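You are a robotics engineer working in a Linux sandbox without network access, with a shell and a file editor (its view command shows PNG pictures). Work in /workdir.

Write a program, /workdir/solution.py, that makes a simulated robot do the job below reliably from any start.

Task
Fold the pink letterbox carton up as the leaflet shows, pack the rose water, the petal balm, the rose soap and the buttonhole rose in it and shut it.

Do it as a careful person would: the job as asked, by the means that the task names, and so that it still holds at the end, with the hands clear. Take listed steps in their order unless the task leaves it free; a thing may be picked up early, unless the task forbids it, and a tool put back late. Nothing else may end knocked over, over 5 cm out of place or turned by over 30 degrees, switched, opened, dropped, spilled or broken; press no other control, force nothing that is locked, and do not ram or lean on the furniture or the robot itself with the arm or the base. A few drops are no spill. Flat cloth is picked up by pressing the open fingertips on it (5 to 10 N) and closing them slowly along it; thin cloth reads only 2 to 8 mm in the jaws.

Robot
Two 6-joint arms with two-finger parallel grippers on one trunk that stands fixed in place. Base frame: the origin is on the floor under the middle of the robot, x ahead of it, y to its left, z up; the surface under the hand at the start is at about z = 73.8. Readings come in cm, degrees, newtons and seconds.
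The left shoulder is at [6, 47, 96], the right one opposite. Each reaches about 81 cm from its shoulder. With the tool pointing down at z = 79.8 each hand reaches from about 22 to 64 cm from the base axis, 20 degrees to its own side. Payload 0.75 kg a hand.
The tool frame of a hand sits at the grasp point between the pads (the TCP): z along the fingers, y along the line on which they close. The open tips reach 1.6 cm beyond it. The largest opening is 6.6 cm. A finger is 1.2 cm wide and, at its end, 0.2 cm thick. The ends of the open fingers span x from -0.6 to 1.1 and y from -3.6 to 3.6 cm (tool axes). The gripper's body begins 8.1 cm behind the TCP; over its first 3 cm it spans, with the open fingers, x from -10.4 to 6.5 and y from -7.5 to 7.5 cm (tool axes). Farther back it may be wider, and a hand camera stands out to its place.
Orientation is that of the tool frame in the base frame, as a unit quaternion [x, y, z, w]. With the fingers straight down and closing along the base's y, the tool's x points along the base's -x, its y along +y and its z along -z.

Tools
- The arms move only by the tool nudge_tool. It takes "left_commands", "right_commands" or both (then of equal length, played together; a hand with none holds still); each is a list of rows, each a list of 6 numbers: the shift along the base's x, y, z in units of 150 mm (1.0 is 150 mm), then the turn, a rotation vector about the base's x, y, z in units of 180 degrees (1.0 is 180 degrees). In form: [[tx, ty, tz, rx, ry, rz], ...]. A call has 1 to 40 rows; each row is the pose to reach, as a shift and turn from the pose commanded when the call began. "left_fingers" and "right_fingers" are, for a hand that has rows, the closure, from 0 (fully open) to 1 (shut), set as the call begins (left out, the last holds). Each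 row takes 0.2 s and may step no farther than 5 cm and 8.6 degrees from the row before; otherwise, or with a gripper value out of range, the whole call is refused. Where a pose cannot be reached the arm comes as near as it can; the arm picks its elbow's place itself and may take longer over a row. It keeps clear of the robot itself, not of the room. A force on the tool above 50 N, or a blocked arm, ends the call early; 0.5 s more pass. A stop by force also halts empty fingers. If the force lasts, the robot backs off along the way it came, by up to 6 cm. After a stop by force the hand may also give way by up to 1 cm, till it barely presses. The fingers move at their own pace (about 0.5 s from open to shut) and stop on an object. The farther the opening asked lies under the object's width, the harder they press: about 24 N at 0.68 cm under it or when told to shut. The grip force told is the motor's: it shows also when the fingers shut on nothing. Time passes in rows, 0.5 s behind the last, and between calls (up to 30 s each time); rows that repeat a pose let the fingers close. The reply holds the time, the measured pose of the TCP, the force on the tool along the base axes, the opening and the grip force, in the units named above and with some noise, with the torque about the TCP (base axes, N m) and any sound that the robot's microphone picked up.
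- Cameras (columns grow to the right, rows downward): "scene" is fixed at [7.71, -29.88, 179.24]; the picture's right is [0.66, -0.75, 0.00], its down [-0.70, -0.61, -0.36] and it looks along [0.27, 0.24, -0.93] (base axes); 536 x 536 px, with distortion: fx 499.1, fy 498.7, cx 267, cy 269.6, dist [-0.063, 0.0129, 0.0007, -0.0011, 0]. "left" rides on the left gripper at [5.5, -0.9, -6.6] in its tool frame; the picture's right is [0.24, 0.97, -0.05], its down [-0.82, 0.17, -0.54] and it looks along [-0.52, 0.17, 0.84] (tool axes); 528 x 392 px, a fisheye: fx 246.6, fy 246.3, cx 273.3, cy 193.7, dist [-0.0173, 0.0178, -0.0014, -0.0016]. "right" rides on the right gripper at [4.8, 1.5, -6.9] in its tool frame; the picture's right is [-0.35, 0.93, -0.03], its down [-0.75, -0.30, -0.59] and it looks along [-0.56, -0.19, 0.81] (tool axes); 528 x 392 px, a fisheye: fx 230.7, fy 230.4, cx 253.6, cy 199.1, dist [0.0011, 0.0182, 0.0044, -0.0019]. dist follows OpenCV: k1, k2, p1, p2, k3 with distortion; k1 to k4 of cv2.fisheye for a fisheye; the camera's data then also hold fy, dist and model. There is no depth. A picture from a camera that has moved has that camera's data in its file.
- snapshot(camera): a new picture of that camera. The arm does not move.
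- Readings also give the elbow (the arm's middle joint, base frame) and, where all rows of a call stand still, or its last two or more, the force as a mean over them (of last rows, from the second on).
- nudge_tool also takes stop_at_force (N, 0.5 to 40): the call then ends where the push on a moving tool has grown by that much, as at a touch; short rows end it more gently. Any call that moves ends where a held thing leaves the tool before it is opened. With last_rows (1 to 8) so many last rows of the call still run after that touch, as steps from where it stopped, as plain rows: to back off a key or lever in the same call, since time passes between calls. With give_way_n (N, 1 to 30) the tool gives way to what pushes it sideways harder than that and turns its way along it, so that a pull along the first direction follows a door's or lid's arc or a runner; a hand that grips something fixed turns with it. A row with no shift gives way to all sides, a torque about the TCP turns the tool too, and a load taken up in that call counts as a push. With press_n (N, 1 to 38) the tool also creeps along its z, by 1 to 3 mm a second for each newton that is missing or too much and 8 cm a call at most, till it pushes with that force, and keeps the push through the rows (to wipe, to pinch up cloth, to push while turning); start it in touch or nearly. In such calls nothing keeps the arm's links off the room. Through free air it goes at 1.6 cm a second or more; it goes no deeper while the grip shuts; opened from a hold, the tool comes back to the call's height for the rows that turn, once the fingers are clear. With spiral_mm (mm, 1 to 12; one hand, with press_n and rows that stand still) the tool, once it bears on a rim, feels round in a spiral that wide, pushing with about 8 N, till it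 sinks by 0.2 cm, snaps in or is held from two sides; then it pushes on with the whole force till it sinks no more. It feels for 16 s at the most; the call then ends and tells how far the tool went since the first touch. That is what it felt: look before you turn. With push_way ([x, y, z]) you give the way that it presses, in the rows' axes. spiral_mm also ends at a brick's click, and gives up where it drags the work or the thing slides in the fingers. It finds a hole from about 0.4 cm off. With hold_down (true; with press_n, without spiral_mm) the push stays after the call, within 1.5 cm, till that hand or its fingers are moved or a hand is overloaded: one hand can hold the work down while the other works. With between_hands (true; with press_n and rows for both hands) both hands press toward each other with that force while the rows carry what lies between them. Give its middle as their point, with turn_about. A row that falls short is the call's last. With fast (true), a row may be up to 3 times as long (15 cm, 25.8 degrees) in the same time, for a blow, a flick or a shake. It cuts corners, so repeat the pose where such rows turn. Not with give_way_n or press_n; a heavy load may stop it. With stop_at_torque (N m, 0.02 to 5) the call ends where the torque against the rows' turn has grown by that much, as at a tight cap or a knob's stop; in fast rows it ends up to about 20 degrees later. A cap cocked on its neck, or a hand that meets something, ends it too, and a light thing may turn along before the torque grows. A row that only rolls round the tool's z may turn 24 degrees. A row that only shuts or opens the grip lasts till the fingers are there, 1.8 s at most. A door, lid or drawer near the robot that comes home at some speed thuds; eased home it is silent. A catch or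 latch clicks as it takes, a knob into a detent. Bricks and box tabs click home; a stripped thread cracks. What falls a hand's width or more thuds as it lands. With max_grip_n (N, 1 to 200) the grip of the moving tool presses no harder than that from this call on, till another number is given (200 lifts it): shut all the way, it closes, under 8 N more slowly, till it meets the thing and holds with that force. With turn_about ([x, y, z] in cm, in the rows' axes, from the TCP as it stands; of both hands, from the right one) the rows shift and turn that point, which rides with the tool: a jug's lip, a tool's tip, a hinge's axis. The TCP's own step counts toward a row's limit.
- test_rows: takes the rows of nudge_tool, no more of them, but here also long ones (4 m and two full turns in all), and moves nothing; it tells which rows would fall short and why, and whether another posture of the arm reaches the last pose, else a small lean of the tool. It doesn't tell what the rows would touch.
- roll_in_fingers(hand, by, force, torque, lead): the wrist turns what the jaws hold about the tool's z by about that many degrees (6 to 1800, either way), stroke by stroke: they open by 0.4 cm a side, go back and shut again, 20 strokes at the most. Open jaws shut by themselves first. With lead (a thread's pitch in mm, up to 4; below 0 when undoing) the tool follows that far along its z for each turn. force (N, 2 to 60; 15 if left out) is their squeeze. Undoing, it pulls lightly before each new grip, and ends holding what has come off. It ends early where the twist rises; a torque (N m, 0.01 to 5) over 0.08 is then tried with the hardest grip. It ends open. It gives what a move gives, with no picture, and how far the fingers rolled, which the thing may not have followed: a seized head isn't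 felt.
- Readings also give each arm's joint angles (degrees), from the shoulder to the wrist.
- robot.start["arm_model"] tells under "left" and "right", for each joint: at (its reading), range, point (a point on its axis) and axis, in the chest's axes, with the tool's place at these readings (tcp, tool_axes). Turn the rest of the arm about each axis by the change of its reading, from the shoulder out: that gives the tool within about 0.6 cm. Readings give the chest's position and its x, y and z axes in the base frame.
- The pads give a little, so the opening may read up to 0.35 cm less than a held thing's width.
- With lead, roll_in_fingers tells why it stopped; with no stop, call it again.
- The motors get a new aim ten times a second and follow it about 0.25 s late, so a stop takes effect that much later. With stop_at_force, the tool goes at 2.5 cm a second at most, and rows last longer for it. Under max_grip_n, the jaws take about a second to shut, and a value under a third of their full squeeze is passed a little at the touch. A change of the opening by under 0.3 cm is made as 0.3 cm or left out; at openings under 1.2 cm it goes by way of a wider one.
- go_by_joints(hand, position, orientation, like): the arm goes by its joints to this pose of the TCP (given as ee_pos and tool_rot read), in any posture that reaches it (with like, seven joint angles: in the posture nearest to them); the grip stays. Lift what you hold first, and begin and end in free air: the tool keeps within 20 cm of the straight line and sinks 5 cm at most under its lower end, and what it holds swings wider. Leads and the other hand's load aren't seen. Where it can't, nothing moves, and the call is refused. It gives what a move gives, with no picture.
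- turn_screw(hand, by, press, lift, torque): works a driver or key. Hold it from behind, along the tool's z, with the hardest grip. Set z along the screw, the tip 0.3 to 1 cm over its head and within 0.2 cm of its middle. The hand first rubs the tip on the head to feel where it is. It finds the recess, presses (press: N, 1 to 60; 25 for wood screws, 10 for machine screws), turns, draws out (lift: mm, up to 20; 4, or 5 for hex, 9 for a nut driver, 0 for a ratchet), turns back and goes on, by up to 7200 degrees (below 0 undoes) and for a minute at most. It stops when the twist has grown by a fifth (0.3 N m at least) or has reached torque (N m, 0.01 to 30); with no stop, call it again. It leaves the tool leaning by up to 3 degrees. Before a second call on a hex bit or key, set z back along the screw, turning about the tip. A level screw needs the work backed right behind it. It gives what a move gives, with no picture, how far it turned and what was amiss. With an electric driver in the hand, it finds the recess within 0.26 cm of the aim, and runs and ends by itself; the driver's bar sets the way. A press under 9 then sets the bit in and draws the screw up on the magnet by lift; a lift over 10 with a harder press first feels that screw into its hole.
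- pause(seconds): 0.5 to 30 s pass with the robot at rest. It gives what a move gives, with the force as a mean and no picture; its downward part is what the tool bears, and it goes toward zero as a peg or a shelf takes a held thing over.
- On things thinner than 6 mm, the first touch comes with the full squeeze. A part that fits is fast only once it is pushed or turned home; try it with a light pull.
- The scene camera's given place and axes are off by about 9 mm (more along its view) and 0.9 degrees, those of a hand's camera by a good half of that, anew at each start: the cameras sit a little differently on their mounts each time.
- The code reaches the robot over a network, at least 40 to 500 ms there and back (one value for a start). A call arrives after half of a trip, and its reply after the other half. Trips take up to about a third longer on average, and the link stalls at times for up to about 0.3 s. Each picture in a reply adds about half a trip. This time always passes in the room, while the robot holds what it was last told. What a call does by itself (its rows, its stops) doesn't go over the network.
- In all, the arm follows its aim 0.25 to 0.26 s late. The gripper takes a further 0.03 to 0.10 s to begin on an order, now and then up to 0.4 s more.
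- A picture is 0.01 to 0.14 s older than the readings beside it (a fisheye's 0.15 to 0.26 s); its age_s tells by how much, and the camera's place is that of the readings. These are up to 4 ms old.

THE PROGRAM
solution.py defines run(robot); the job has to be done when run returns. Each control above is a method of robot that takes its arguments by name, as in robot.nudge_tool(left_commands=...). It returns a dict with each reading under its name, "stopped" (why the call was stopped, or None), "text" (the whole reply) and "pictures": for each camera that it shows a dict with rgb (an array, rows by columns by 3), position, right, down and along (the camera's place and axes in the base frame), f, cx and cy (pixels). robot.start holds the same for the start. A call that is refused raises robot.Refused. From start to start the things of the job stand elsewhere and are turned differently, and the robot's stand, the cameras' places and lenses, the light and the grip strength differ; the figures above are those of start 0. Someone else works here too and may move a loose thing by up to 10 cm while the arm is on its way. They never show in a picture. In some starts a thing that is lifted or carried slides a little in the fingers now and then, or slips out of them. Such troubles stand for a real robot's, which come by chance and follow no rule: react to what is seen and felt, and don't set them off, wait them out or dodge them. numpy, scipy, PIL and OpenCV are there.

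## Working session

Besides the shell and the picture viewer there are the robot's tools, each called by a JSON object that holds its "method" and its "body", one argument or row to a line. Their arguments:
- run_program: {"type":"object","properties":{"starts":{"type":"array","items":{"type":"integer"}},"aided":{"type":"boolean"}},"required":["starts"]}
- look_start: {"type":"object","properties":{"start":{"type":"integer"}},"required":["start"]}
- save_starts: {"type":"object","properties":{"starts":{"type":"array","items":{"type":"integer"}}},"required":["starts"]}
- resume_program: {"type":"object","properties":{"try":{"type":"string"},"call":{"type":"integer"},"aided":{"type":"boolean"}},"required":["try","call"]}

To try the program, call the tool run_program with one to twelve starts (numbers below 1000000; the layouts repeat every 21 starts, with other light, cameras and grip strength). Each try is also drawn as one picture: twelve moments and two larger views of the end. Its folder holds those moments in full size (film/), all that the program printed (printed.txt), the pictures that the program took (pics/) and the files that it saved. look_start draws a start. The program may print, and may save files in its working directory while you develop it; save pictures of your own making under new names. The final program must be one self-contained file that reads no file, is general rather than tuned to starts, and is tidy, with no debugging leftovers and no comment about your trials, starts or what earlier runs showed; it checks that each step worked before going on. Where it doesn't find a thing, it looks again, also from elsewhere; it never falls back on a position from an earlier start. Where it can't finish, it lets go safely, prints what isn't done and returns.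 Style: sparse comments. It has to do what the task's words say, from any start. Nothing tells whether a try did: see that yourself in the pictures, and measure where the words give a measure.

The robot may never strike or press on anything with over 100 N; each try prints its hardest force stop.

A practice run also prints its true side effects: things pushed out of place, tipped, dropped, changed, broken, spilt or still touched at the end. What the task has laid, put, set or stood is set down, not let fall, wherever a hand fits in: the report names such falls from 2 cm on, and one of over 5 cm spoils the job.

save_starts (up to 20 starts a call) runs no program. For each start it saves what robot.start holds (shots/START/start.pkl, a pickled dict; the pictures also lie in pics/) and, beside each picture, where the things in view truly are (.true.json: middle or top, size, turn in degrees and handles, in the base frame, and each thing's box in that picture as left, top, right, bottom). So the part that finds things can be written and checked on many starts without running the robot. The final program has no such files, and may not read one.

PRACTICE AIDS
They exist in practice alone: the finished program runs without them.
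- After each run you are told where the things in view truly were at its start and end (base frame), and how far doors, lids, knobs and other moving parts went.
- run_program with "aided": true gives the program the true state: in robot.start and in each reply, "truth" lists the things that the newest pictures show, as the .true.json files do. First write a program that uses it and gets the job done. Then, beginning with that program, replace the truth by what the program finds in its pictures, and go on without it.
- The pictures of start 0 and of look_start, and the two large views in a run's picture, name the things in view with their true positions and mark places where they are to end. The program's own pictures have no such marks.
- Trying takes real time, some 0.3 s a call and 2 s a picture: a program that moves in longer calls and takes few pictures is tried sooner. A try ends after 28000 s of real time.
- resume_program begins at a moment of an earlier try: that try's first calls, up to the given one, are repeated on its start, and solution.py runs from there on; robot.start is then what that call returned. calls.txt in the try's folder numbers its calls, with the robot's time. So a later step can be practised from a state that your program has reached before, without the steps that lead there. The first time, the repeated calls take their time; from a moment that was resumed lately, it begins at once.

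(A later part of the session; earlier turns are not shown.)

```bash
cd /workdir && ls && wc -l src/*.py dev/*.py
```

```text
__pycache__
build.sh
dev
dry.sh
pics
runs
shots
solution.py
src
start0
v
  163 src/a_geometry.py
   92 src/b_carton.py
   68 src/c_blank.py
  161 src/d_arms.py
   80 src/e_calibrate.py
   27 dev/base0.py
   75 dev/base1.py
   90 dev/devtail.py
    6 dev/exp.py
   38 dev/exp_side.py
   53 dev/fit1.py
   25 dev/kincal.py
   15 dev/lib.py
   50 dev/model1.py
  135 dev/steps.py
   34 dev/util.py
 1112 total
```

```bash
cd /workdir && cat src/a_geometry.py src/b_carton.py src/d_arms.py
```

```text
"""Folds the letterbox carton, packs the four gifts in it and shuts it."""
import re

import cv2
import numpy as np
from scipy.optimize import least_squares
from scipy.spatial.transform import Rotation

HANDS = ('left', 'right')
SIDE = {'left': 1, 'right': -1}
REACH = 59.2


class Failed(Exception):
    pass


# ---------------------------------------------------------------- geometry

def vec(*values):
    return np.array(values, float)


X, Y, UP = np.eye(3)


def unit(v):
    v = np.asarray(v, float)
    return v / np.linalg.norm(v)


def sin(deg):
    return np.sin(np.radians(deg))


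def cos(deg):
    return np.cos(np.radians(deg))


def wrap(deg):
    return (deg + 180) % 360 - 180


def heading(v):
    return np.degrees(np.arctan2(v[1], v[0]))


def rot(axis, deg):
    x, y, z = axis
    K = np.array([[0, -z, y], [z, 0, -x], [-y, x, 0]]) / np.sqrt(x * x + y * y + z * z)
    return np.eye(3) + sin(deg) * K + (1 - cos(deg)) * K @ K


def turn(rotvec):
    return Rotation.from_rotvec(rotvec, degrees=True).as_matrix()


def turn_of(R):
    return Rotation.from_matrix(R).as_rotvec(degrees=True)


def frame(z, x):
    z = unit(z)
    x = unit(x - z * (x @ z))
    return np.column_stack([x, np.cross(z, x), z])


def lean(way, deg):
    """Direction that points down, tipped by deg toward a level way."""
    return unit([way[0], way[1], 0]) * sin(deg) - UP * cos(deg)


def between(a, b, t):
    return a[0] + (b[0] - a[0]) * t, turn(turn_of(b[1] @ a[1].T) * t) @ a[1]


DOWN = frame(-UP, -X)


def shoulder(hand):
    return vec(6, 47 * SIDE[hand], 96)


def stretch(hand, p, R):
    return np.linalg.norm(p - 19.97 * R[:, 2] - shoulder(hand))


def joints(hand, p, R):
    w = p - 19.97 * R[:, 2] - shoulder(hand)
    a, b, d = 30.585, 30.0, np.clip(np.linalg.norm(w), 1, 60.58)
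    crank = np.arctan2(5.955, 30)
    waist = heading(w)
    lift = np.degrees(np.arctan2(np.hypot(w[0], w[1]), w[2]) - np.arccos((a * a + d * d - b * b) / (2 * a * d)) - crank)
    bend = np.degrees(np.pi - np.arccos((a * a + b * b - d * d) / (2 * a * b)) + crank)
    M = (rot(UP, waist) @ rot(Y, lift + bend)).T @ R
    return vec(waist, lift, bend, heading(M[:, 2]), np.degrees(np.arccos(np.clip(M[2, 2], -1, 1))), heading([-M[2, 0], M[2, 1]]))


def arm_chain(hand, q):
    """Elbow, wrist, TCP and tool axes at the joint angles q."""
    upper = rot(UP, q[0]) @ rot(Y, q[1])
    fore = upper @ rot(Y, q[2])
    R = fore @ rot(UP, q[3]) @ rot(Y, q[4]) @ rot(UP, q[5])
    elbow = shoulder(hand) + upper @ vec(5.955, 0, 30)
    wrist = elbow + 30 * fore[:, 2]
    return elbow, wrist, wrist + 19.97 * R[:, 2], R


# ---------------------------------------------------------------- cameras

class View:
    """A picture together with its camera."""

    def __init__(self, picture):
        self.rgb = np.asarray(picture['rgb'], np.float32)
        self.p = vec(*picture['position'])
        self.R = Rotation.from_matrix(np.column_stack([picture[k] for k in ('right', 'down', 'along')])).as_matrix()
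        self.f = vec(picture['f'], picture.get('fy', picture['f']))
        self.c = vec(picture['cx'], picture['cy'])
        self.fisheye = picture.get('model') == 'fisheye'
        self.dist = np.r_[picture.get('dist', []), np.zeros(5)]

    def moved(self, shift, rotvec, about):
        other = View.__new__(View)
        other.__dict__.update(self.__dict__)
        R = turn(rotvec)
        other.p, other.R = R @ (self.p - about) + about + shift, R @ self.R
        return other

    def _lens(self, c):
        d = self.dist
        if self.fisheye:
            r = np.hypot(c[..., 0], c[..., 1]) + 1e-9
            t = np.minimum(np.arctan2(r, c[..., 2]), 1.6)
            return c[..., :2] * (t * (1 + t ** 2 * (d[0] + t ** 2 * (d[1] + t ** 2 * (d[2] + t ** 2 * d[3])))) / r)[..., None]
        depth = np.maximum(c[..., 2], 1e-3)
        a, b = c[..., 0] / depth, c[..., 1] / depth
        r2 = np.minimum(a * a + b * b, 2.0)
        k = 1 + r2 * (d[0] + r2 * (d[1] + r2 * d[4]))
        return np.stack([a * k + 2 * d[2] * a * b + d[3] * (r2 + 2 * a * a), b * k + d[2] * (r2 + 2 * b * b) + 2 * d[3] * a * b], -1)

    def project(self, points):
        return self._lens((points - self.p) @ self.R) * self.f + self.c

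    def rays(self, pixels):
        goal = (np.asarray(pixels, float) - self.c) / self.f
        m = goal.copy()
        for _ in range(8):
            r = np.linalg.norm(m, axis=-1, keepdims=True) + 1e-9
            c = np.concatenate([m * np.sin(r) / r, np.cos(r)] if self.fisheye else [m, np.ones_like(r)], -1)
            m = m + goal - self._lens(c)
        return (c / np.linalg.norm(c, axis=-1, keepdims=True)) @ self.R.T

    def on_level(self, pixels, z):
        d = self.rays(pixels)
        return self.p + d * ((z - self.p[2]) / np.minimum(d[..., 2:], -1e-3))


def sample(image, pixels, outside=0, nearest=False):
    uv = np.asarray(pixels, np.float32)
    return cv2.remap(image, uv[..., 0], uv[..., 1], cv2.INTER_NEAREST if nearest else cv2.INTER_LINEAR, borderValue=outside)


# ---------------------------------------------------------------- the carton
# Carton frame: origin under the middle of its bottom, +Y toward the lid, Z up. '+' and '-' name the two X sides.

HALF = 0.14


def blank_panels():
    """name: (parent, point on its crease, crease axis, outline), as the blank lies flat."""
    def both(half):
        return half + [(-x, y) for x, y in half[::-1]]

    panels = {
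        'bottom': (None, (0, 0), (1, 0), both([(10.15, -8.15), (10.15, 8.15)])),
        'front': ('bottom', (0, -8.15), (-1, 0), both([(10.2, -13.5), (10.2, -8.15)])),
        'top': ('front', (0, -13.5), (-1, 0), both([(9.9, -14.2), (9.9, -13.5)])),
        'inner': ('top', (0, -14.2), (-1, 0),
                  both([(3.9, -19.3), (4.1, -19.6), (7.1, -19.6), (7.3, -19.3), (9.55, -19.3), (9.9, -14.2)])),
        'back': ('bottom', (0, 8.15), (1, 0), both([(10.2, 8.15), (10.2, 13.45)])),
        'lid': ('back', (0, 13.45), (1, 0), both([(9.7, 13.45), (9.7, 28.7)])),
        'flap': ('lid', (0, 28.7), (1, 0), both([(9.2, 28.7), (8.0, 33.2)]))}
    paired = {
        'side': ('bottom', (10.15, 0), (0, -1), [(10.15, -7.8), (15.45, -7.8), (15.45, 7.8), (10.15, 7.8)]),
        'front ear': ('side', (0, -7.8), (-1, 0), [(10.5, -7.8), (10.5, -13.8), (14.25, -13.8), (15.15, -11.85), (15.15, -7.8)]),
        'back ear': ('side', (0, 7.8), (1, 0), [(15.3, 7.8), (15.3, 11.85), (14.3, 13.8), (10.5, 13.8), (10.5, 7.8)]),
        'wing': ('lid', (9.7, 0), (0, -1), [(9.7, 13.95), (11.0, 14.6), (12.6, 16.2), (14.2, 18.9), (14.2, 26.3), (9.7, 28.0)])}
    for s, sign in ((1, '+'), (-1, '-')):
        for name, (parent, at, axis, outline) in paired.items():
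            panels[name + sign] = (parent + sign * (parent == 'side'), (s * at[0], at[1]), (axis[0], s * axis[1]),
                                   [(s * x, y) for x, y in outline][::s])
    return panels


PANELS = blank_panels()
NAMES = list(PANELS)
OUTLINES = [np.array(panel[3], np.float32) for panel in PANELS.values()]


def edge_samples(step=0.5):
    """Points along the outlines and slots: panel number, place, outward normal, whether on a crease."""
    slots = [(0, np.array([(c - 1.8, -7.8), (c - 1.8, -7.35), (c + 1.8, -7.35), (c + 1.8, -7.8)])) for c in (5.6, -5.6)]
    rows = []
    for k, (panel, loop) in enumerate(list(enumerate(OUTLINES)) + slots):
        for a, b in zip(loop, np.roll(loop, -1, 0)):
            n = max(1, int(np.linalg.norm(b - a) / step))
            out = unit([b[1] - a[1], a[0] - b[0]])
            for t in (np.arange(n) + 0.5) / n:
                p = a + (b - a) * t
                beyond = tuple(map(float, p + 0.03 * out))
                crease = k < len(OUTLINES) and any(cv2.pointPolygonTest(o, beyond, False) > 0 for o in OUTLINES)
                rows.append([panel, *p, 0, *out, 0, crease])
    rows = np.array(rows)
    return rows[:, 0].astype(int), rows[:, 1:4], rows[:, 4:7], rows[:, 7] > 0


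EDGE_PANEL, EDGE_AT, EDGE_OUT, EDGE_CREASE = edge_samples()


class Carton:
    """Where the carton stands and how far each crease is folded."""

    def __init__(self, origin, yaw, angles=None):
        self.origin, self.yaw, self.R = vec(*origin), yaw, rot(UP, yaw)
        self.angles = {name: 0.0 for name in NAMES[1:]} | (angles or {})
        self.poses = {'bottom': (self.origin + HALF * UP, self.R)}
        for name in NAMES[1:]:
            parent, at, axis, _ = PANELS[name]
            (t, R), fold, o = self.poses[parent], rot((*axis, 0), self.angles[name]), vec(*at, 0)
            self.poses[name] = (t + R @ (o - fold @ o), R @ fold)

    def folded(self, angles):
        return Carton(self.origin, self.yaw, self.angles | angles)

    def at(self, x, y, z):
        return self.origin + self.R @ vec(x, y, z)

    def way(self, x, y, z=0):
        return self.R @ vec(x, y, z)

    def local(self, points):
        return (points - self.origin) @ self.R

    def on(self, name, x, y, z=0):
        t, R = self.poses[name]
        return t + R @ vec(x, y, z)

    def edges(self):
        """Edge samples in the base frame: place, outward normal and the panel's normal."""
        t = np.array([self.poses[n][0] for n in NAMES])[EDGE_PANEL]
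        R = np.array([self.poses[n][1] for n in NAMES])[EDGE_PANEL]
        return t + np.einsum('nij,nj->ni', R, EDGE_AT), np.einsum('nij,nj->ni', R, EDGE_OUT), R[:, :, 2]


# ---------------------------------------------------------------- the arms

STIFFNESS = vec(147, 265, 300, 75, 117, 40)
TIP = vec(0.27, 0, 1.6)


def tip_at(point, R, side=0.0, push=np.zeros(3)):
    """Waypoint that puts the fingertips' middle, or a point that far to its side, on a point."""
    return point - R @ (TIP + side * Y), R, push


class Arm:
    """One arm: its calibration and the state of the friction compensation. Poses are true poses of the TCP."""

    def __init__(self, hand, reply):
        self.hand = hand
        self.offsets, self.shift, self.mount = np.zeros(6), np.zeros(3), np.zeros(6)
        self.band = vec(0.16, 1.25, 0.45, 0.15, 0.25, 0.35)
        self.sag = vec(0, 1.45, 0.4, 0, 0, 0)
        self.force = np.zeros(3)
        self.going, self.bias = np.zeros(6), np.zeros(6)
        self.read(reply)
        self.sent = (self.raw[0], DOWN if np.linalg.norm(turn_of(self.raw[1] @ DOWN.T)) < 5 else self.raw[1])
        self.aim = self.pose

    def read(self, reply):
        self.raw = vec(*reply[self.hand + '_ee_pos']), Rotation.from_quat(reply[self.hand + '_tool_rot']).as_matrix()
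        self.q = joints(self.hand, *self.raw)
        self.opening = reply[self.hand + '_opening']

    @property
    def pose(self):
        _, _, p, R = arm_chain(self.hand, self.q + self.offsets)
        return p + self.shift, R

    def joints_for(self, pose):
        return joints(self.hand, pose[0] - self.shift, pose[1]) - self.offsets

    def give(self, q, force):
        """How far the joints yield when the fingertips push with a force."""
        at = arm_chain(self.hand, q)[2]
        levers = np.array([arm_chain(self.hand, q + 0.1 * e)[2] - at for e in np.eye(6)]) / np.radians(0.1) / 100
        return np.degrees(levers @ force / STIFFNESS)

    def command(self, pose, force):
        """The pose to send so that the soft, sticky joints go on to the given one and push there with the force."""
        q = self.joints_for(pose)
        self.going = np.clip(self.going + wrap(q - self.joints_for(self.aim)) / 0.12, -1, 1)
        self.aim, self.force = pose, force
        lead = self.band * self.going - self.sag + self.bias + (self.give(q, force) if force.any() else 0)
        return arm_chain(self.hand, q + lead)[2:]

    def route(self, goal, height):
        """Poses that rise to a height, cross over while the wrist turns within its range, and come down on the goal."""
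        ends = [(np.r_[p[:2], max(p[2], height)], R) for p, R in (self.aim, goal[:2])]
        a, b = (self.joints_for(pose) for pose in ends)
        n = 1 + int(abs(b - a).max() / 30)
        turns = [arm_chain(self.hand, a + (b - a) * k / n + self.offsets)[3] for k in range(1, n)]
        return [ends[0]] + [(ends[0][0] + (ends[1][0] - ends[0][0]) * (k + 1) / n, R) for k, R in enumerate(turns)] + [ends[1], goal]

    def tip(self, side=0.0):
        p, R = self.pose
        return p + R @ (TIP + side * Y)

    def true_view(self, view):
        """The hand camera's picture with its calibrated place."""
        (p0, R0), (p, R) = self.raw, self.pose
        return view.moved(p + R @ self.mount[:3] - p0, turn_of(R @ turn(self.mount[3:]) @ R0.T), p0)


class Rig:
    """Moves the arms and takes pictures."""

    def __init__(self, robot):
        self.robot = robot
        self.arms = {hand: Arm(hand, robot.start) for hand in HANDS}
        self.heard = ''

    def call(self, name, **arguments):
        reply = getattr(self.robot, name)(**arguments)
        if 'left_ee_pos' in reply:
            for arm in self.arms.values():
                arm.read(reply)
        return reply

    def go(self, hand, pose):
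        """Go by the joints, which also makes the commanded pose known again."""
        arm = self.arms[hand]
        q = arm.joints_for(pose)
        p, R = arm_chain(hand, q)[2:]
        self.call('go_by_joints', hand=hand, position=p.tolist(), orientation=Rotation.from_matrix(R).as_quat().tolist())
        arm.sent, arm.aim, arm.bias, arm.going, arm.force = (p, R), pose, np.zeros(6), np.zeros(6), np.zeros(3)

    def picture(self, camera):
        return View(self.call('snapshot', camera=camera)['pictures'][camera])

    def move(self, paths, step=2.5, rest=0, fingers=None, **options):
        """Take the hands along their waypoints (place, axes and perhaps a push), together; tells why it was stopped, if it was."""
        paths = {hand: path if isinstance(path, list) else [path] for hand, path in paths.items()}
        wanted = {hand: [] for hand in paths}
        for k in range(max(map(len, paths.values())) + rest):
            legs = {hand: ((*self.arms[hand].aim, self.arms[hand].force), (*path[min(k, len(path) - 1)], np.zeros(3)))
                    for hand, path in paths.items()}
            n = max(1, *(int(np.ceil(max(np.linalg.norm(b[0] - a[0]) / step, np.linalg.norm(turn_of(b[1] @ a[1].T)) / 6,
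                                         np.linalg.norm(b[2] - a[2]) / 7))) for a, b in legs.values()))
            for hand, (a, b) in legs.items():
                wanted[hand] += [self.arms[hand].command(between(a, b, t), a[2] + (b[2] - a[2]) * t) for t in np.arange(1, n + 1) / n]
        for hand, closure in (fingers or {}).items():
            options[hand + '_fingers'] = float(closure)
        return self.send(wanted, **options)

    def send(self, wanted, **options):
        rows = {hand: [self.arms[hand].sent] for hand in wanted}
        for poses in zip(*wanted.values()):
            legs = {hand: (rows[hand][-1], within_reach(hand, pose)) for hand, pose in zip(wanted, poses)}
            n = max(1, *(int(np.ceil(max(np.linalg.norm(b[0] - a[0]) / 4.8, np.linalg.norm(turn_of(b[1] @ a[1].T)) / 8.2)))
                         for a, b in legs.values()))
            for hand, (a, b) in legs.items():
                rows[hand] += [between(a, b, (i + 1) / n) for i in range(n)]
        done, total = 0, len(rows[hand]) - 1
        while done < total:
            n = min(40, total - done)
            while any(np.linalg.norm(turn_of(R @ r[done][1].T)) > 100 for r in rows.values() for _, R in r[done:done + n + 1]):
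                n -= 1
            for hand, r in rows.items():
                p0, R0 = r[done]
                options[hand + '_commands'] = [np.r_[(p - p0) / 15, turn_of(R @ R0.T) / 180].tolist() for p, R in r[done + 1:done + n + 1]]
                self.arms[hand].sent = r[done + n]
            reply = self.call('nudge_tool', **options)
            short = re.search(r'\(row (\d+): (.*?); short by ([\d.]+) cm', ' '.join(str(v) for k, v in reply.items() if 'out of reach' in k))
            if reply['stopped'] or short:
                for hand, r in rows.items():
                    arm = self.arms[hand]
                    arm.sent, arm.aim, arm.bias, arm.going = arm.raw, arm.pose, np.zeros(6), np.zeros(6)
                    if not reply['stopped']:
                        a, b = r[done + int(short[1]) - 1], r[done + int(short[1])]
                        missing = float(short[3]) * any(k.startswith(hand + ' hand out') for k in reply)
                        arm.sent = between(b, a, min(1, missing / (np.linalg.norm(b[0] - a[0]) + 1e-6)))
                return reply['stopped'] or short[2]
            done += n
        return None

    def settle(self, *hands, within=0.2, tries=3, most=3.0):
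        """Correct the commands until the hands stand where they were aimed; tells whether they do."""
        for attempt in range(tries + 1):
            off = [self.arms[h] for h in hands if np.linalg.norm(self.arms[h].pose[0] - self.arms[h].aim[0]) > within]
            if not off or attempt == tries:
                return not off
            for arm in off:
                error = wrap(arm.joints_for((arm.aim[0], arm.pose[1]) if attempt else arm.aim) - arm.q)
                arm.going = np.where(abs(error) > 0.1, np.sign(error), arm.going)
                arm.bias = np.clip(arm.bias + 0.9 * error, -most, most)
            self.move({arm.hand: arm.aim for arm in off})


def within_reach(hand, pose):
    p, R = pose
    wrist = p - 19.97 * R[:, 2] - shoulder(hand)
    return p - wrist * max(0.0, 1 - REACH / np.linalg.norm(wrist)), R
```

```bash
cd /workdir && cat dev/steps.py dev/devtail.py dev/exp.py build.sh dry.sh
```

```text
NONE=np.zeros(3)
def show(rig,hand,tag):
    A=rig.arms[hand]; c=true_carton()
    print(f'  {tag} o{A.opening} e{((A.pose[0]-A.aim[0])@c.R).round(1)} F{(vec(*DEV["last"][hand+"_ft_force"])@c.R).round(0)}',tr())
def hold(rig,hand,p,R,f=20):
    rig.move({hand:rig.arms[hand].route(tip_at(p+2.5*UP,R),p[2]+9)},fingers={hand:0})
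    rig.move({hand:[tip_at(p+0.55*UP,R),tip_at(p+0.45*UP,R,0,-f*UP)]},step=0.7)
OTHER={'left':'right','right':'left'}
def work(rig,hand,path,**kw):
    H=rig.arms[OTHER[hand]]
    return rig.move({hand:path,H.hand:[(*H.aim,H.force[2]*UP-(p[2] if len(p)>2 else NONE)*[1,1,0]) for p in path]},**kw)
def jaws(normal,toward):
    z=unit(toward-normal*(toward@normal))
    return np.column_stack([np.cross(normal,z),normal,z])
def pry(rig,hand,e,w,xdir,P=2,arc=((1.04,.09,10),(1.85,.29,16),(2.63,.61,23),(3.18,.91,28))):
    A=rig.arms[hand]
    t=np.cross(UP,unit((e-shoulder(hand))*[1,1,0])); t*=np.sign(t@w)
    RR=lambda b:frame(lean(w,b),xdir); f=np.sign(RR(0)[:,1]@w)
    T=lambda p,F=0*UP,b=10:tip_at(p,RR(b),-2.97*f,F)
    rig.move({hand:A.route(T(e-.6*w+2*UP),e[2]+9)},fingers={hand:0.1},max_grip_n=200)
    work(rig,hand,[T(e-.6*w),T(e-.6*w,-4*UP),T(e-.6*w,-4*UP+3*w),T(e,-4*UP+3*w),T(e,-3*UP+max(4,P)*w+2*t)],step=0.4)
    rig.move({hand:[T(e,-UP+P*w+2*t)]*2+[T(e+h*UP+w*d,P*w+2*t,b) for h,d,b in arc]},step=arc[-1][0]/17,rest=8,fingers={hand:1},max_grip_n=P+1.5); show(rig,hand,'lift')
    return T,f
def side(rig,hand,s):
    c=true_carton(); A=rig.arms[hand]; sg='+' if s>0 else '-'; ear,wall='front ear'+sg,'side'+sg
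    S=lambda tag:show(rig,hand,tag)
    w=c.way(0,1); e=c.at(13.2*s,-13.8,0)
    T,f=pry(rig,hand,e,w,c.way(1,0))
    def G(a,b=72,l=3.6,x=13.8,F=0):
        m=c.folded({wall:a,ear:b}); p=m.on(ear,x*s,-7.8-l)
        return tip_at(p,jaws(f*m.poses[ear][1][:,2],rot(w,-s*a*0.7)@lean(w,18)),0,F*unit(np.cross(-s*w,p-c.at(10.15*s,0,0))))
    work(rig,hand,[T(e-w+3*UP,b=28),T(e-w+UP,b=28),T(e+w+1.2*UP,b=28),G(0)],step=1,fingers={hand:0.1},max_grip_n=200)
    work(rig,hand,[G(0)]*5+[G(k,F=5) for k in (3,10,20,30)],fingers={hand:1},step=0.6,max_grip_n=14); S('30')
    work(rig,hand,[G(k,F=4) for k in (40,50,60,65)],step=0.6,rest=8); S('raised')
    work(rig,hand,[G(45)],step=1)
    p,R=A.aim
    work(rig,hand,[A.aim]*2+[(p-4*R[:,2],R)],fingers={hand:0.75},max_grip_n=200); S('off')
    c=true_carton()
    R=jaws(f*c.way(s,0),lean(w,18))
    def P(a,y=-6.2,r=4.5,F=0*UP,out=0,up=0,R=R): return tip_at(c.folded({wall:a}).on(wall,(10.15+r)*s,y,-.14)+c.way(s*out,0,up),R,2.64*f,F)
    rig.move({hand:A.route(P(12,out=1.5),84)},fingers={hand:0.2},step=1.5); S('ready'); print(A.q)
    work(rig,hand,[P(a,F=c.way(-3*s,0),r=r) for a,r in ((15,4.5),(35,4.3),(50,4),(70,3.5),(86,3))],step=1); S(86)
    def W(t): return P(88,r=3,F=c.way(-3*s,0),out=0.6*sin(min(t,90)),R=jaws(f*rot(UP,s*t)@c.way(s,0),lean(w,18-t/8)))
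    work(rig,hand,[W(t) for t in (30,60,90,112)],step=1,rest=3); S('fork')
    work(rig,hand,[W(t) for t in (90,60,30)]+[P(90,F=c.way(-3*s,0))],step=1); S('back')
    work(rig,hand,[P(110,F=c.way(-4*s,0,-2))],step=0.6); S(110)
    for a,F in ((125,6),(144,14)):
        work(rig,hand,[P(a,F=c.way(-5*s,0,-F))],step=0.6); S(a)
    rig.call('pause',seconds=5)
    work(rig,hand,[P(a) for a in (120,100,80,60)],step=1); S('off')
def gap(cm): return 1-cm/6.6
def ear_in(rig,hand,which,s):
    c=true_carton(); A=rig.arms[hand]; S=lambda tag:show(rig,hand,tag)
    sg='+' if s>0 else '-'; ear,wall=which+' ear'+sg,'side'+sg
    k=-1 if which=='front' else 1
    def E(b):
        t=np.clip(b*0.75,-10,100); R=frame(lean(c.way(0,-k),8+max(b,0)/11),c.way(-s*sin(t),k*cos(t)))
        return tip_at(c.folded({wall:88,ear:b}).on(ear,11.2*s,k*(7.8+4.3),-0.25),R,1.5*k*s)
    rig.move({hand:A.route(E(-32),c.origin[2]+9)},fingers={hand:gap(3)})
    rig.move({hand:[E(b) for b in (0,25)]},step=1); S('25')
    rig.move({hand:[E(b) for b in (50,70,90)]},step=1); S('90')
    rig.move({hand:[E(b) for b in (110,130,142)]},step=1,rest=20); S('140')
    rig.move({hand:[E(b) for b in (120,95,68)]},step=1.5); S('off')
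def front(rig,hand):
    c=true_carton(); A=rig.arms[hand]; S=lambda tag:show(rig,hand,tag)
    w=c.way(0,1); e=c.at(0,-19.3,0)
    T,f=pry(rig,hand,e,w,c.way(1,0),6,((1,.05,10),(2,.3,10),(2.9,.7,10),(3.5,1.2,10),(3.9,2,14)))
    def G(a,t=0,l=2.2+1.6):
        m=c.folded({'front':a,'top':t*0.5,'inner':t*0.5}); R=m.poses['inner'][1]
        return m.on('inner',0,-14.2-l),jaws(f*R[:,2],R[:,1])
    work(rig,hand,[T(e-w+3*UP,b=30),T(e-w+.7*UP,b=35)],step=1,fingers={hand:0.1},max_grip_n=200); S('rest')
    if sum(true_angles()[k] for k in ('front','top','inner'))<6: raise Failed('flat')
    work(rig,hand,[T(e+.8*w+.8*UP,b=35),G(5,50)],step=0.7); S('under')
    work(rig,hand,[G(5,50)]*5,fingers={hand:1},max_grip_n=20); S('pinch')
    work(rig,hand,[G(30,40),G(50,40),G(70,35),G(85,25)],step=0.6,rest=5); S('up')
    work(rig,hand,[G(55,25)],step=1)
    p,R=A.aim
    work(rig,hand,[A.aim]*2+[(p-4.5*R[:,2],R)],fingers={hand:0.6},max_grip_n=200); S('off')
def roll(rig,hand):
    c=true_carton(); A=rig.arms[hand]; S=lambda tag:show(rig,hand,tag)
    w=c.way(0,1); RR=lambda b:frame(lean(w,b),c.way(1,0)); f=np.sign(RR(0)[:,1]@w)
    def I(a,t,b=20,o=5.6,d=3.9,F=0): return tip_at(c.folded({'front':a,'top':t/2,'inner':t/2}).on('inner',0,-14.2-d,-0.2),RR(b),f*o/2,-F*UP)
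    rig.move({hand:A.route(I(35,15),c.origin[2]+12)},fingers={hand:gap(5.6)})
    rig.move({hand:[I(60,30),I(80,50),I(85,70),I(87,90,F=3),I(88,120,12,F=5)]},step=.8); S(120)
    rig.move({hand:[I(88,140,6,4.2,4.3,7)]},step=.5,fingers={hand:gap(4.2)}); S(140)
    rig.move({hand:[I(89,155,2,3,4.5,7)]},step=.5,fingers={hand:gap(3)}); S(155)
    rig.move({hand:[tip_at(c.at(0,-7.8,.9),RR(0))]},step=.5,rest=5,fingers={hand:1}); S('shut')
    rig.move({hand:[tip_at(c.at(0,-7.8,.9),RR(0),0,-20*UP)]},step=.5,rest=5,max_grip_n=10); S('press')
def lidstate():
    T=DEV['T']; c=true_carton(); loc=lambda k:c.local(vec(*T[k]['pivot'])+DEV['ref'][0]*[1,1,0])[1:] if T[k]['n']==DEV['n'] else None
    print('    hinge',loc('lid'),'end',loc('lid flap'))
def lift_lid(rig,hand):
    c=true_carton(); A=rig.arms[hand]; S=lambda tag:(show(rig,hand,tag),lidstate())
    x=-4; w=c.way(0,-1); e=c.at(x,33.2,0)
    T,f=pry(rig,hand,e,w,c.way(1,0),3,[(h,h*h/38,b) for h,b in ((1,10),(2,10),(4,10),(6,10),(8,10),(10,14),(12,22),(14,28))])
    p,R=A.aim
    work(rig,hand,[A.aim[:2]]*3+[(p-4*R[:,2]-6*w,R),T(e-w+UP,b=35)],step=1,fingers={hand:0.1},max_grip_n=200); S('rest')
    def G(a,l,t=0,F=NONE):
        m=c.folded({'back':a,'lid':l-a,'flap':t}); R=m.poses['flap'][1]
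        return m.on('flap',x if l<40 and a==0 else 6,28.7+1+1.6),jaws(f*R[:,2],-R[:,1]),F
    work(rig,hand,[T(e+1.5*w+UP,b=40),G(0,20,25),G(0,35,10),G(0,50)],step=1); S('under')
    work(rig,hand,[G(0,50)]*5+[G(0,70),G(0,88)],step=1,fingers={hand:1}); S('pinch')
    work(rig,hand,[G(a,88,0,6*cos(a)*UP) for a in (10,30,50)],step=.6); S('50')
    work(rig,hand,[G(70,100,-10,5*UP),G(86,108,-18,8*UP)],step=.6,rest=10); S('86')
    work(rig,hand,[G(60,90),G(48,70),G(45,60)],step=1.5); S('down')
    p,R=A.aim
    work(rig,hand,[A.aim[:2]]*2+[(p-5*R[:,2],R)],step=1,fingers={hand:0}); S('off')
def wing(rig,hand,s,back=36,slope=52):
    c=true_carton().folded({'back':back,'lid':slope-back}); A=rig.arms[hand]; S=lambda tag:show(rig,hand,tag)
    u,along,v=(c.poses['lid'][1]*[s,1,1]).T; near=u[0]<0
    def W(a,b,y,roll,tilt=0 if near else 12):
        out=cos(roll)*u+sin(roll)*v; tilt*=a<3.9
        return tip_at(c.on('lid',s*(9.7+a),y,b),frame(-cos(tilt)*along-sin(tilt)*out,out if near else -out))
    P=lambda b,y=25.2:W(3.1*cos(b),3.1*sin(b),y,b,8+b/12)
    rig.move({hand:A.route(W(4,0,35,0),0)+[W(4,0,30,0),P(0)]},fingers={hand:0},step=2); S('at')
    rig.move({hand:[P(0)]*4+[P(b) for b in range(20,121,20)]},fingers={hand:1},step=1,rest=10); S('120')
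    rig.move({hand:[P(100),P(75)]},step=1)
    rig.move({hand:[P(75),P(75,29.5),W(4,1.5,30,40),W(5,0,29,-40)]},fingers={hand:gap(1.5)}); S('off'); lidstate()
    rig.move({hand:[W(5,-.5,28,-40),W(4,-.5,25,-40),W(1.1,-.5,25,-40)]},fingers={hand:0},step=1.5)
    rig.move({hand:[W(.3,1.6,25,-30),W(-1,1.8,25,-15),W(-2.3,1.8,25,0)]},fingers={hand:gap(4)},step=.8); S('sweep')
    rig.move({hand:[W(-2.9,.8,25,0)]},fingers={hand:gap(2.5)},step=.8)
    rig.move({hand:[W(-3,.2,25,0)]},fingers={hand:1},rest=20); S('squeeze')
    rig.move({hand:[W(-3,.2,25,0),W(-3,.2,30,0),W(3,0,31,0),W(3,0,36,0)]},fingers={hand:gap(2.5)},step=1.5); S('off'); lidstate()
def flap(rig,hand):
    c=true_carton(); A=rig.arms[hand]; S=lambda tag:(show(rig,hand,tag),lidstate())
    w=c.way(0,-1); RR=lambda b:frame(lean(w,b),c.way(1,0)); f=np.sign(RR(0)[:,1]@w)
    def G(a,l,t=0,d=2.6):
        m=c.folded({'back':a,'lid':l-a,'flap':t}); R=m.poses['flap'][1]
        return m.on('flap',0,28.7+d),jaws(f*R[:,2],-R[:,1])
    def F(t,b,P=0): return tip_at(c.folded({'back':35,'lid':-45,'flap':t}).on('flap',0,28.7+3.5,-.14),RR(b),-f*2.75,-P*UP)
    rig.move({hand:A.route(G(36,52,0,10),0)+[G(36,52),G(36,30,10),G(40,8,32)]},fingers={hand:0},step=2); S('low')
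    rig.move({hand:[G(40,8,32)]*4+[G(40,3,60),G(38,-3,90),G(36,-8,118)]},fingers={hand:1},step=1); S('118')
    rig.move({hand:[A.aim,F(110,-25),F(130,-21)]},fingers={hand:gap(5.5)},step=.7); S('130')
    rig.move({hand:[F(150,-11),F(170,0,3)]},step=.7,rest=20); S('170')
    rig.move({hand:[F(150,-11),F(120,-15),F(80,-10),(F(70,0)[0]+c.way(0,2,10),RR(0))]},step=1.5); S('off')
import pickle, os, time, glob
np.set_printoptions(precision=2, suppress=True, linewidth=170)
DEV = {'n': 0, 'T': {}}
_call = Rig.call
def _note(r):
    for t in r.get('truth', []) or []:
        DEV['T'][t['name'].replace('pink letterbox carton', '').strip() or 'carton'] = dict(t, n=DEV['n'])
def _devcall(self, name, **kw):
    r = _call(self, name, **kw)
    DEV['n'] += 1; _note(r)
    if 'left_ee_pos' in r: DEV['last'] = {k: v for k, v in r.items() if k not in ('truth', 'pictures')}
    if 'left_ee_pos' in r: pickle.dump((DEV['n'], name, DEV['last'], {h: (a.sent, a.aim, a.pose) for h, a in self.arms.items()}, {k: v for k, v in DEV['T'].items() if v['n'] == DEV['n']}), open('log.pkl', 'ab'))
    extra = {k: r[k] for k in r if not k.endswith(('ee_pos','tool_rot','ft_force','moment','opening','finger_force','joint angles','elbow',"tool's z of",'chest position','chest axes')) and 'mean' not in k and k not in ('stopped', 'text', 'time_s', 'truth', 'pictures', 'taken', 'stops so far')}
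    extra.update({k: r[k] for k in r if 'short' in k})
    if extra: print('  !!', DEV['n'], extra)
    if r['stopped'] and 'limit' in r['stopped'] and not DEV.get('lenient'): raise SystemError('STOP %d %s %s' % (DEV['n'], r['stopped'], tr()))
    return r
Rig.call = _devcall
TN = {'front wall': 'front', 'wall top': 'top', 'inner wall': 'inner', 'back wall': 'back', 'lid': 'lid', 'lid flap': 'flap'}
for _w, _s in (('right', '+'), ('left', '-')):
    TN.update({_w + ' side': 'side' + _s, _w + ' front ear': 'front ear' + _s, _w + ' back ear': 'back ear' + _s, _w + ' lid wing': 'wing' + _s})
def true_angles():
    return {TN[k]: t['now'] for k, t in DEV['T'].items() if k in TN}
def tr(*names):
    T = DEV['T']
    if 'carton' not in T: return ''
    c = T['carton']; old = DEV.setdefault('shown', {}); out = []
    for k, t in sorted(T.items()):
        if k in TN and (abs(t['now'] - old.get(k, 0)) > 1.5 or TN[k] in names or names == ('all',)):
            old[k] = t['now']; out.append(f"{TN[k].replace('front ear', 'fe').replace('back ear', 'be')}={t['now']:.0f}")
    return f"[{DEV['n']}] c{c['centre'][0]},{c['centre'][1]} y{c['yaw']:.0f} " + (f"tilt{c['tilt']} " if c['tilt'] else '') + ' '.join(out)
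def checkpoint(name, *state):
    rig = state[0]; robot, rig.robot = rig.robot, None
    def pack(o):
        if isinstance(o, dict): return {k: pack(v) for k, v in o.items()}
        if isinstance(o, (list, tuple)): return type(o)(pack(v) for v in o)
        if type(o).__name__ in globals() and hasattr(o, '__dict__'): return {'__cls': type(o).__name__, **pack(o.__dict__)}
        return o
    pickle.dump(pack((DEV, state)), open(f'ck_{name}.pkl', 'wb')); rig.robot = robot
    DEV.pop('cal', None)
    print('CHECKPOINT', name, 'call', DEV['n'])
def unpack(o):
    if isinstance(o, dict):
        d = {k: unpack(v) for k, v in o.items() if k != '__cls'}
        if '__cls' not in o: return d
        c = globals()[o['__cls']]; x = c.__new__(c); x.__dict__.update(d); return x
    if isinstance(o, (list, tuple)): return type(o)(unpack(v) for v in o)
    return o
def restore(robot, run, name):
    d, state = unpack(pickle.load(open(glob.glob(f'/workdir/runs/{run:03d}_*/ck_{name}.pkl')[0], 'rb')))
    DEV.update(d); state[0].robot = robot
    for a in state[0].arms.values(): a.__dict__.setdefault('sag', vec(0, 1.45, 0.4, 0, 0, 0))
    if robot is not None: DEV.pop('cal', None); _note(robot.start)
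    return state
def st(rig, c, h, *names):
    a = rig.arms[h]
    print(f"{h[0]} tip{c.local(a.tip()).round(1)} e{((a.pose[0] - a.aim[0]) @ c.R).round(1)} F{(vec(*DEV['last'][h + '_ft_force']) @ c.R).round(0)} o{a.opening}", tr(*names))
def true_carton(c0=None):
    """Truth, moved into the calibrated frame."""
    T = DEV['T']; t = T['carton']
    def pose():
        yaw = t['yaw']; ang = true_angles(); m = Carton((*t['centre'][:2], 0), yaw, ang)
        A, B = [m.origin[:2]], [t['centre'][:2]]
        piv = {'front': (0, -8.15), 'back': (0, 8.15), 'side+': (10.15, 0), 'side-': (-10.15, 0), 'lid': (0, 13.45), 'flap': (0, 28.7), 'top': (0, -13.5), 'inner': (0, -14.2)}
        for k, v in T.items():
            if TN.get(k) in piv and v['n'] == t['n'] and (TN[k] in ('front', 'back', 'side+', 'side-') or abs(v['pivot'][2] - t['centre'][2]) < 0.5):
                A.append(m.on(TN[k], *piv[TN[k]])[:2]); B.append(v['pivot'][:2])
        A, B = np.array(A), np.array(B); a, b = A - A.mean(0), B - B.mean(0)
        d = np.clip(np.degrees((a[:, 0] * b[:, 1] - a[:, 1] * b[:, 0]).sum() / ((a * a).sum() + 30)), -.5, .5)
        return np.r_[B.mean(0) + rot(UP, d)[:2, :2] @ a[0], 0], yaw + d
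    o, yaw = pose()
    if 'ref' not in DEV: DEV['ref'] = (c0.origin - o, wrap(c0.yaw - yaw))
    return Carton(o + DEV['ref'][0], yaw + DEV['ref'][1], true_angles())
_send = Rig.send
def _devsend(self, wanted, **kw):
    for h, poses in wanted.items():
        q = np.array([joints(h, *p) for p in poses]); far = max(stretch(h, *p) for p in poses)
        jump = abs(np.diff(q, axis=0)).max() if len(q) > 1 else 0
        if far > 59.4 or q[:, 4].min() < 12 or q[:, 4].max() > 124 or abs(q[:, 5]).max() > 172 or jump > 40 or q[:, 1].max() > 69.5:
            print(f'  LIMIT {DEV["n"] + 1} {h} reach {far:.1f} lo {q.min(0).round()} hi {q.max(0).round()}')
    why = _send(self, wanted, **kw)
    if why: print('  WHY', DEV['n'], why[:110])
    if why and 'left the' not in why and not DEV.get('lenient'): raise SystemExit
    return why
Rig.send = _devsend
class Dummy:
    """Stands in for the robot in dry runs."""
    start = {}
    def __getattr__(self, name):
        return lambda **kw: {'stopped': None}
def run(robot):
    rig,c=restore(robot,55,'lifted')
    for s in (1,-1): wing(rig,'right',s)
    checkpoint('wings',rig,c)
    flap(rig,'right')
    checkpoint('flap',rig,c)
#!/bin/bash
cd /workdir; cat src/*.py dev/devtail.py dev/steps.py dev/exp.py > solution.py; python3 -m py_compile solution.py
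#!/bin/bash
cd /workdir; ./build.sh; mkdir -p /tmp/dry; cd /tmp/dry; python3 -c "
exec(open('/workdir/solution.py').read()); run(Dummy())" | grep -E "LIMIT|CHECK"
```

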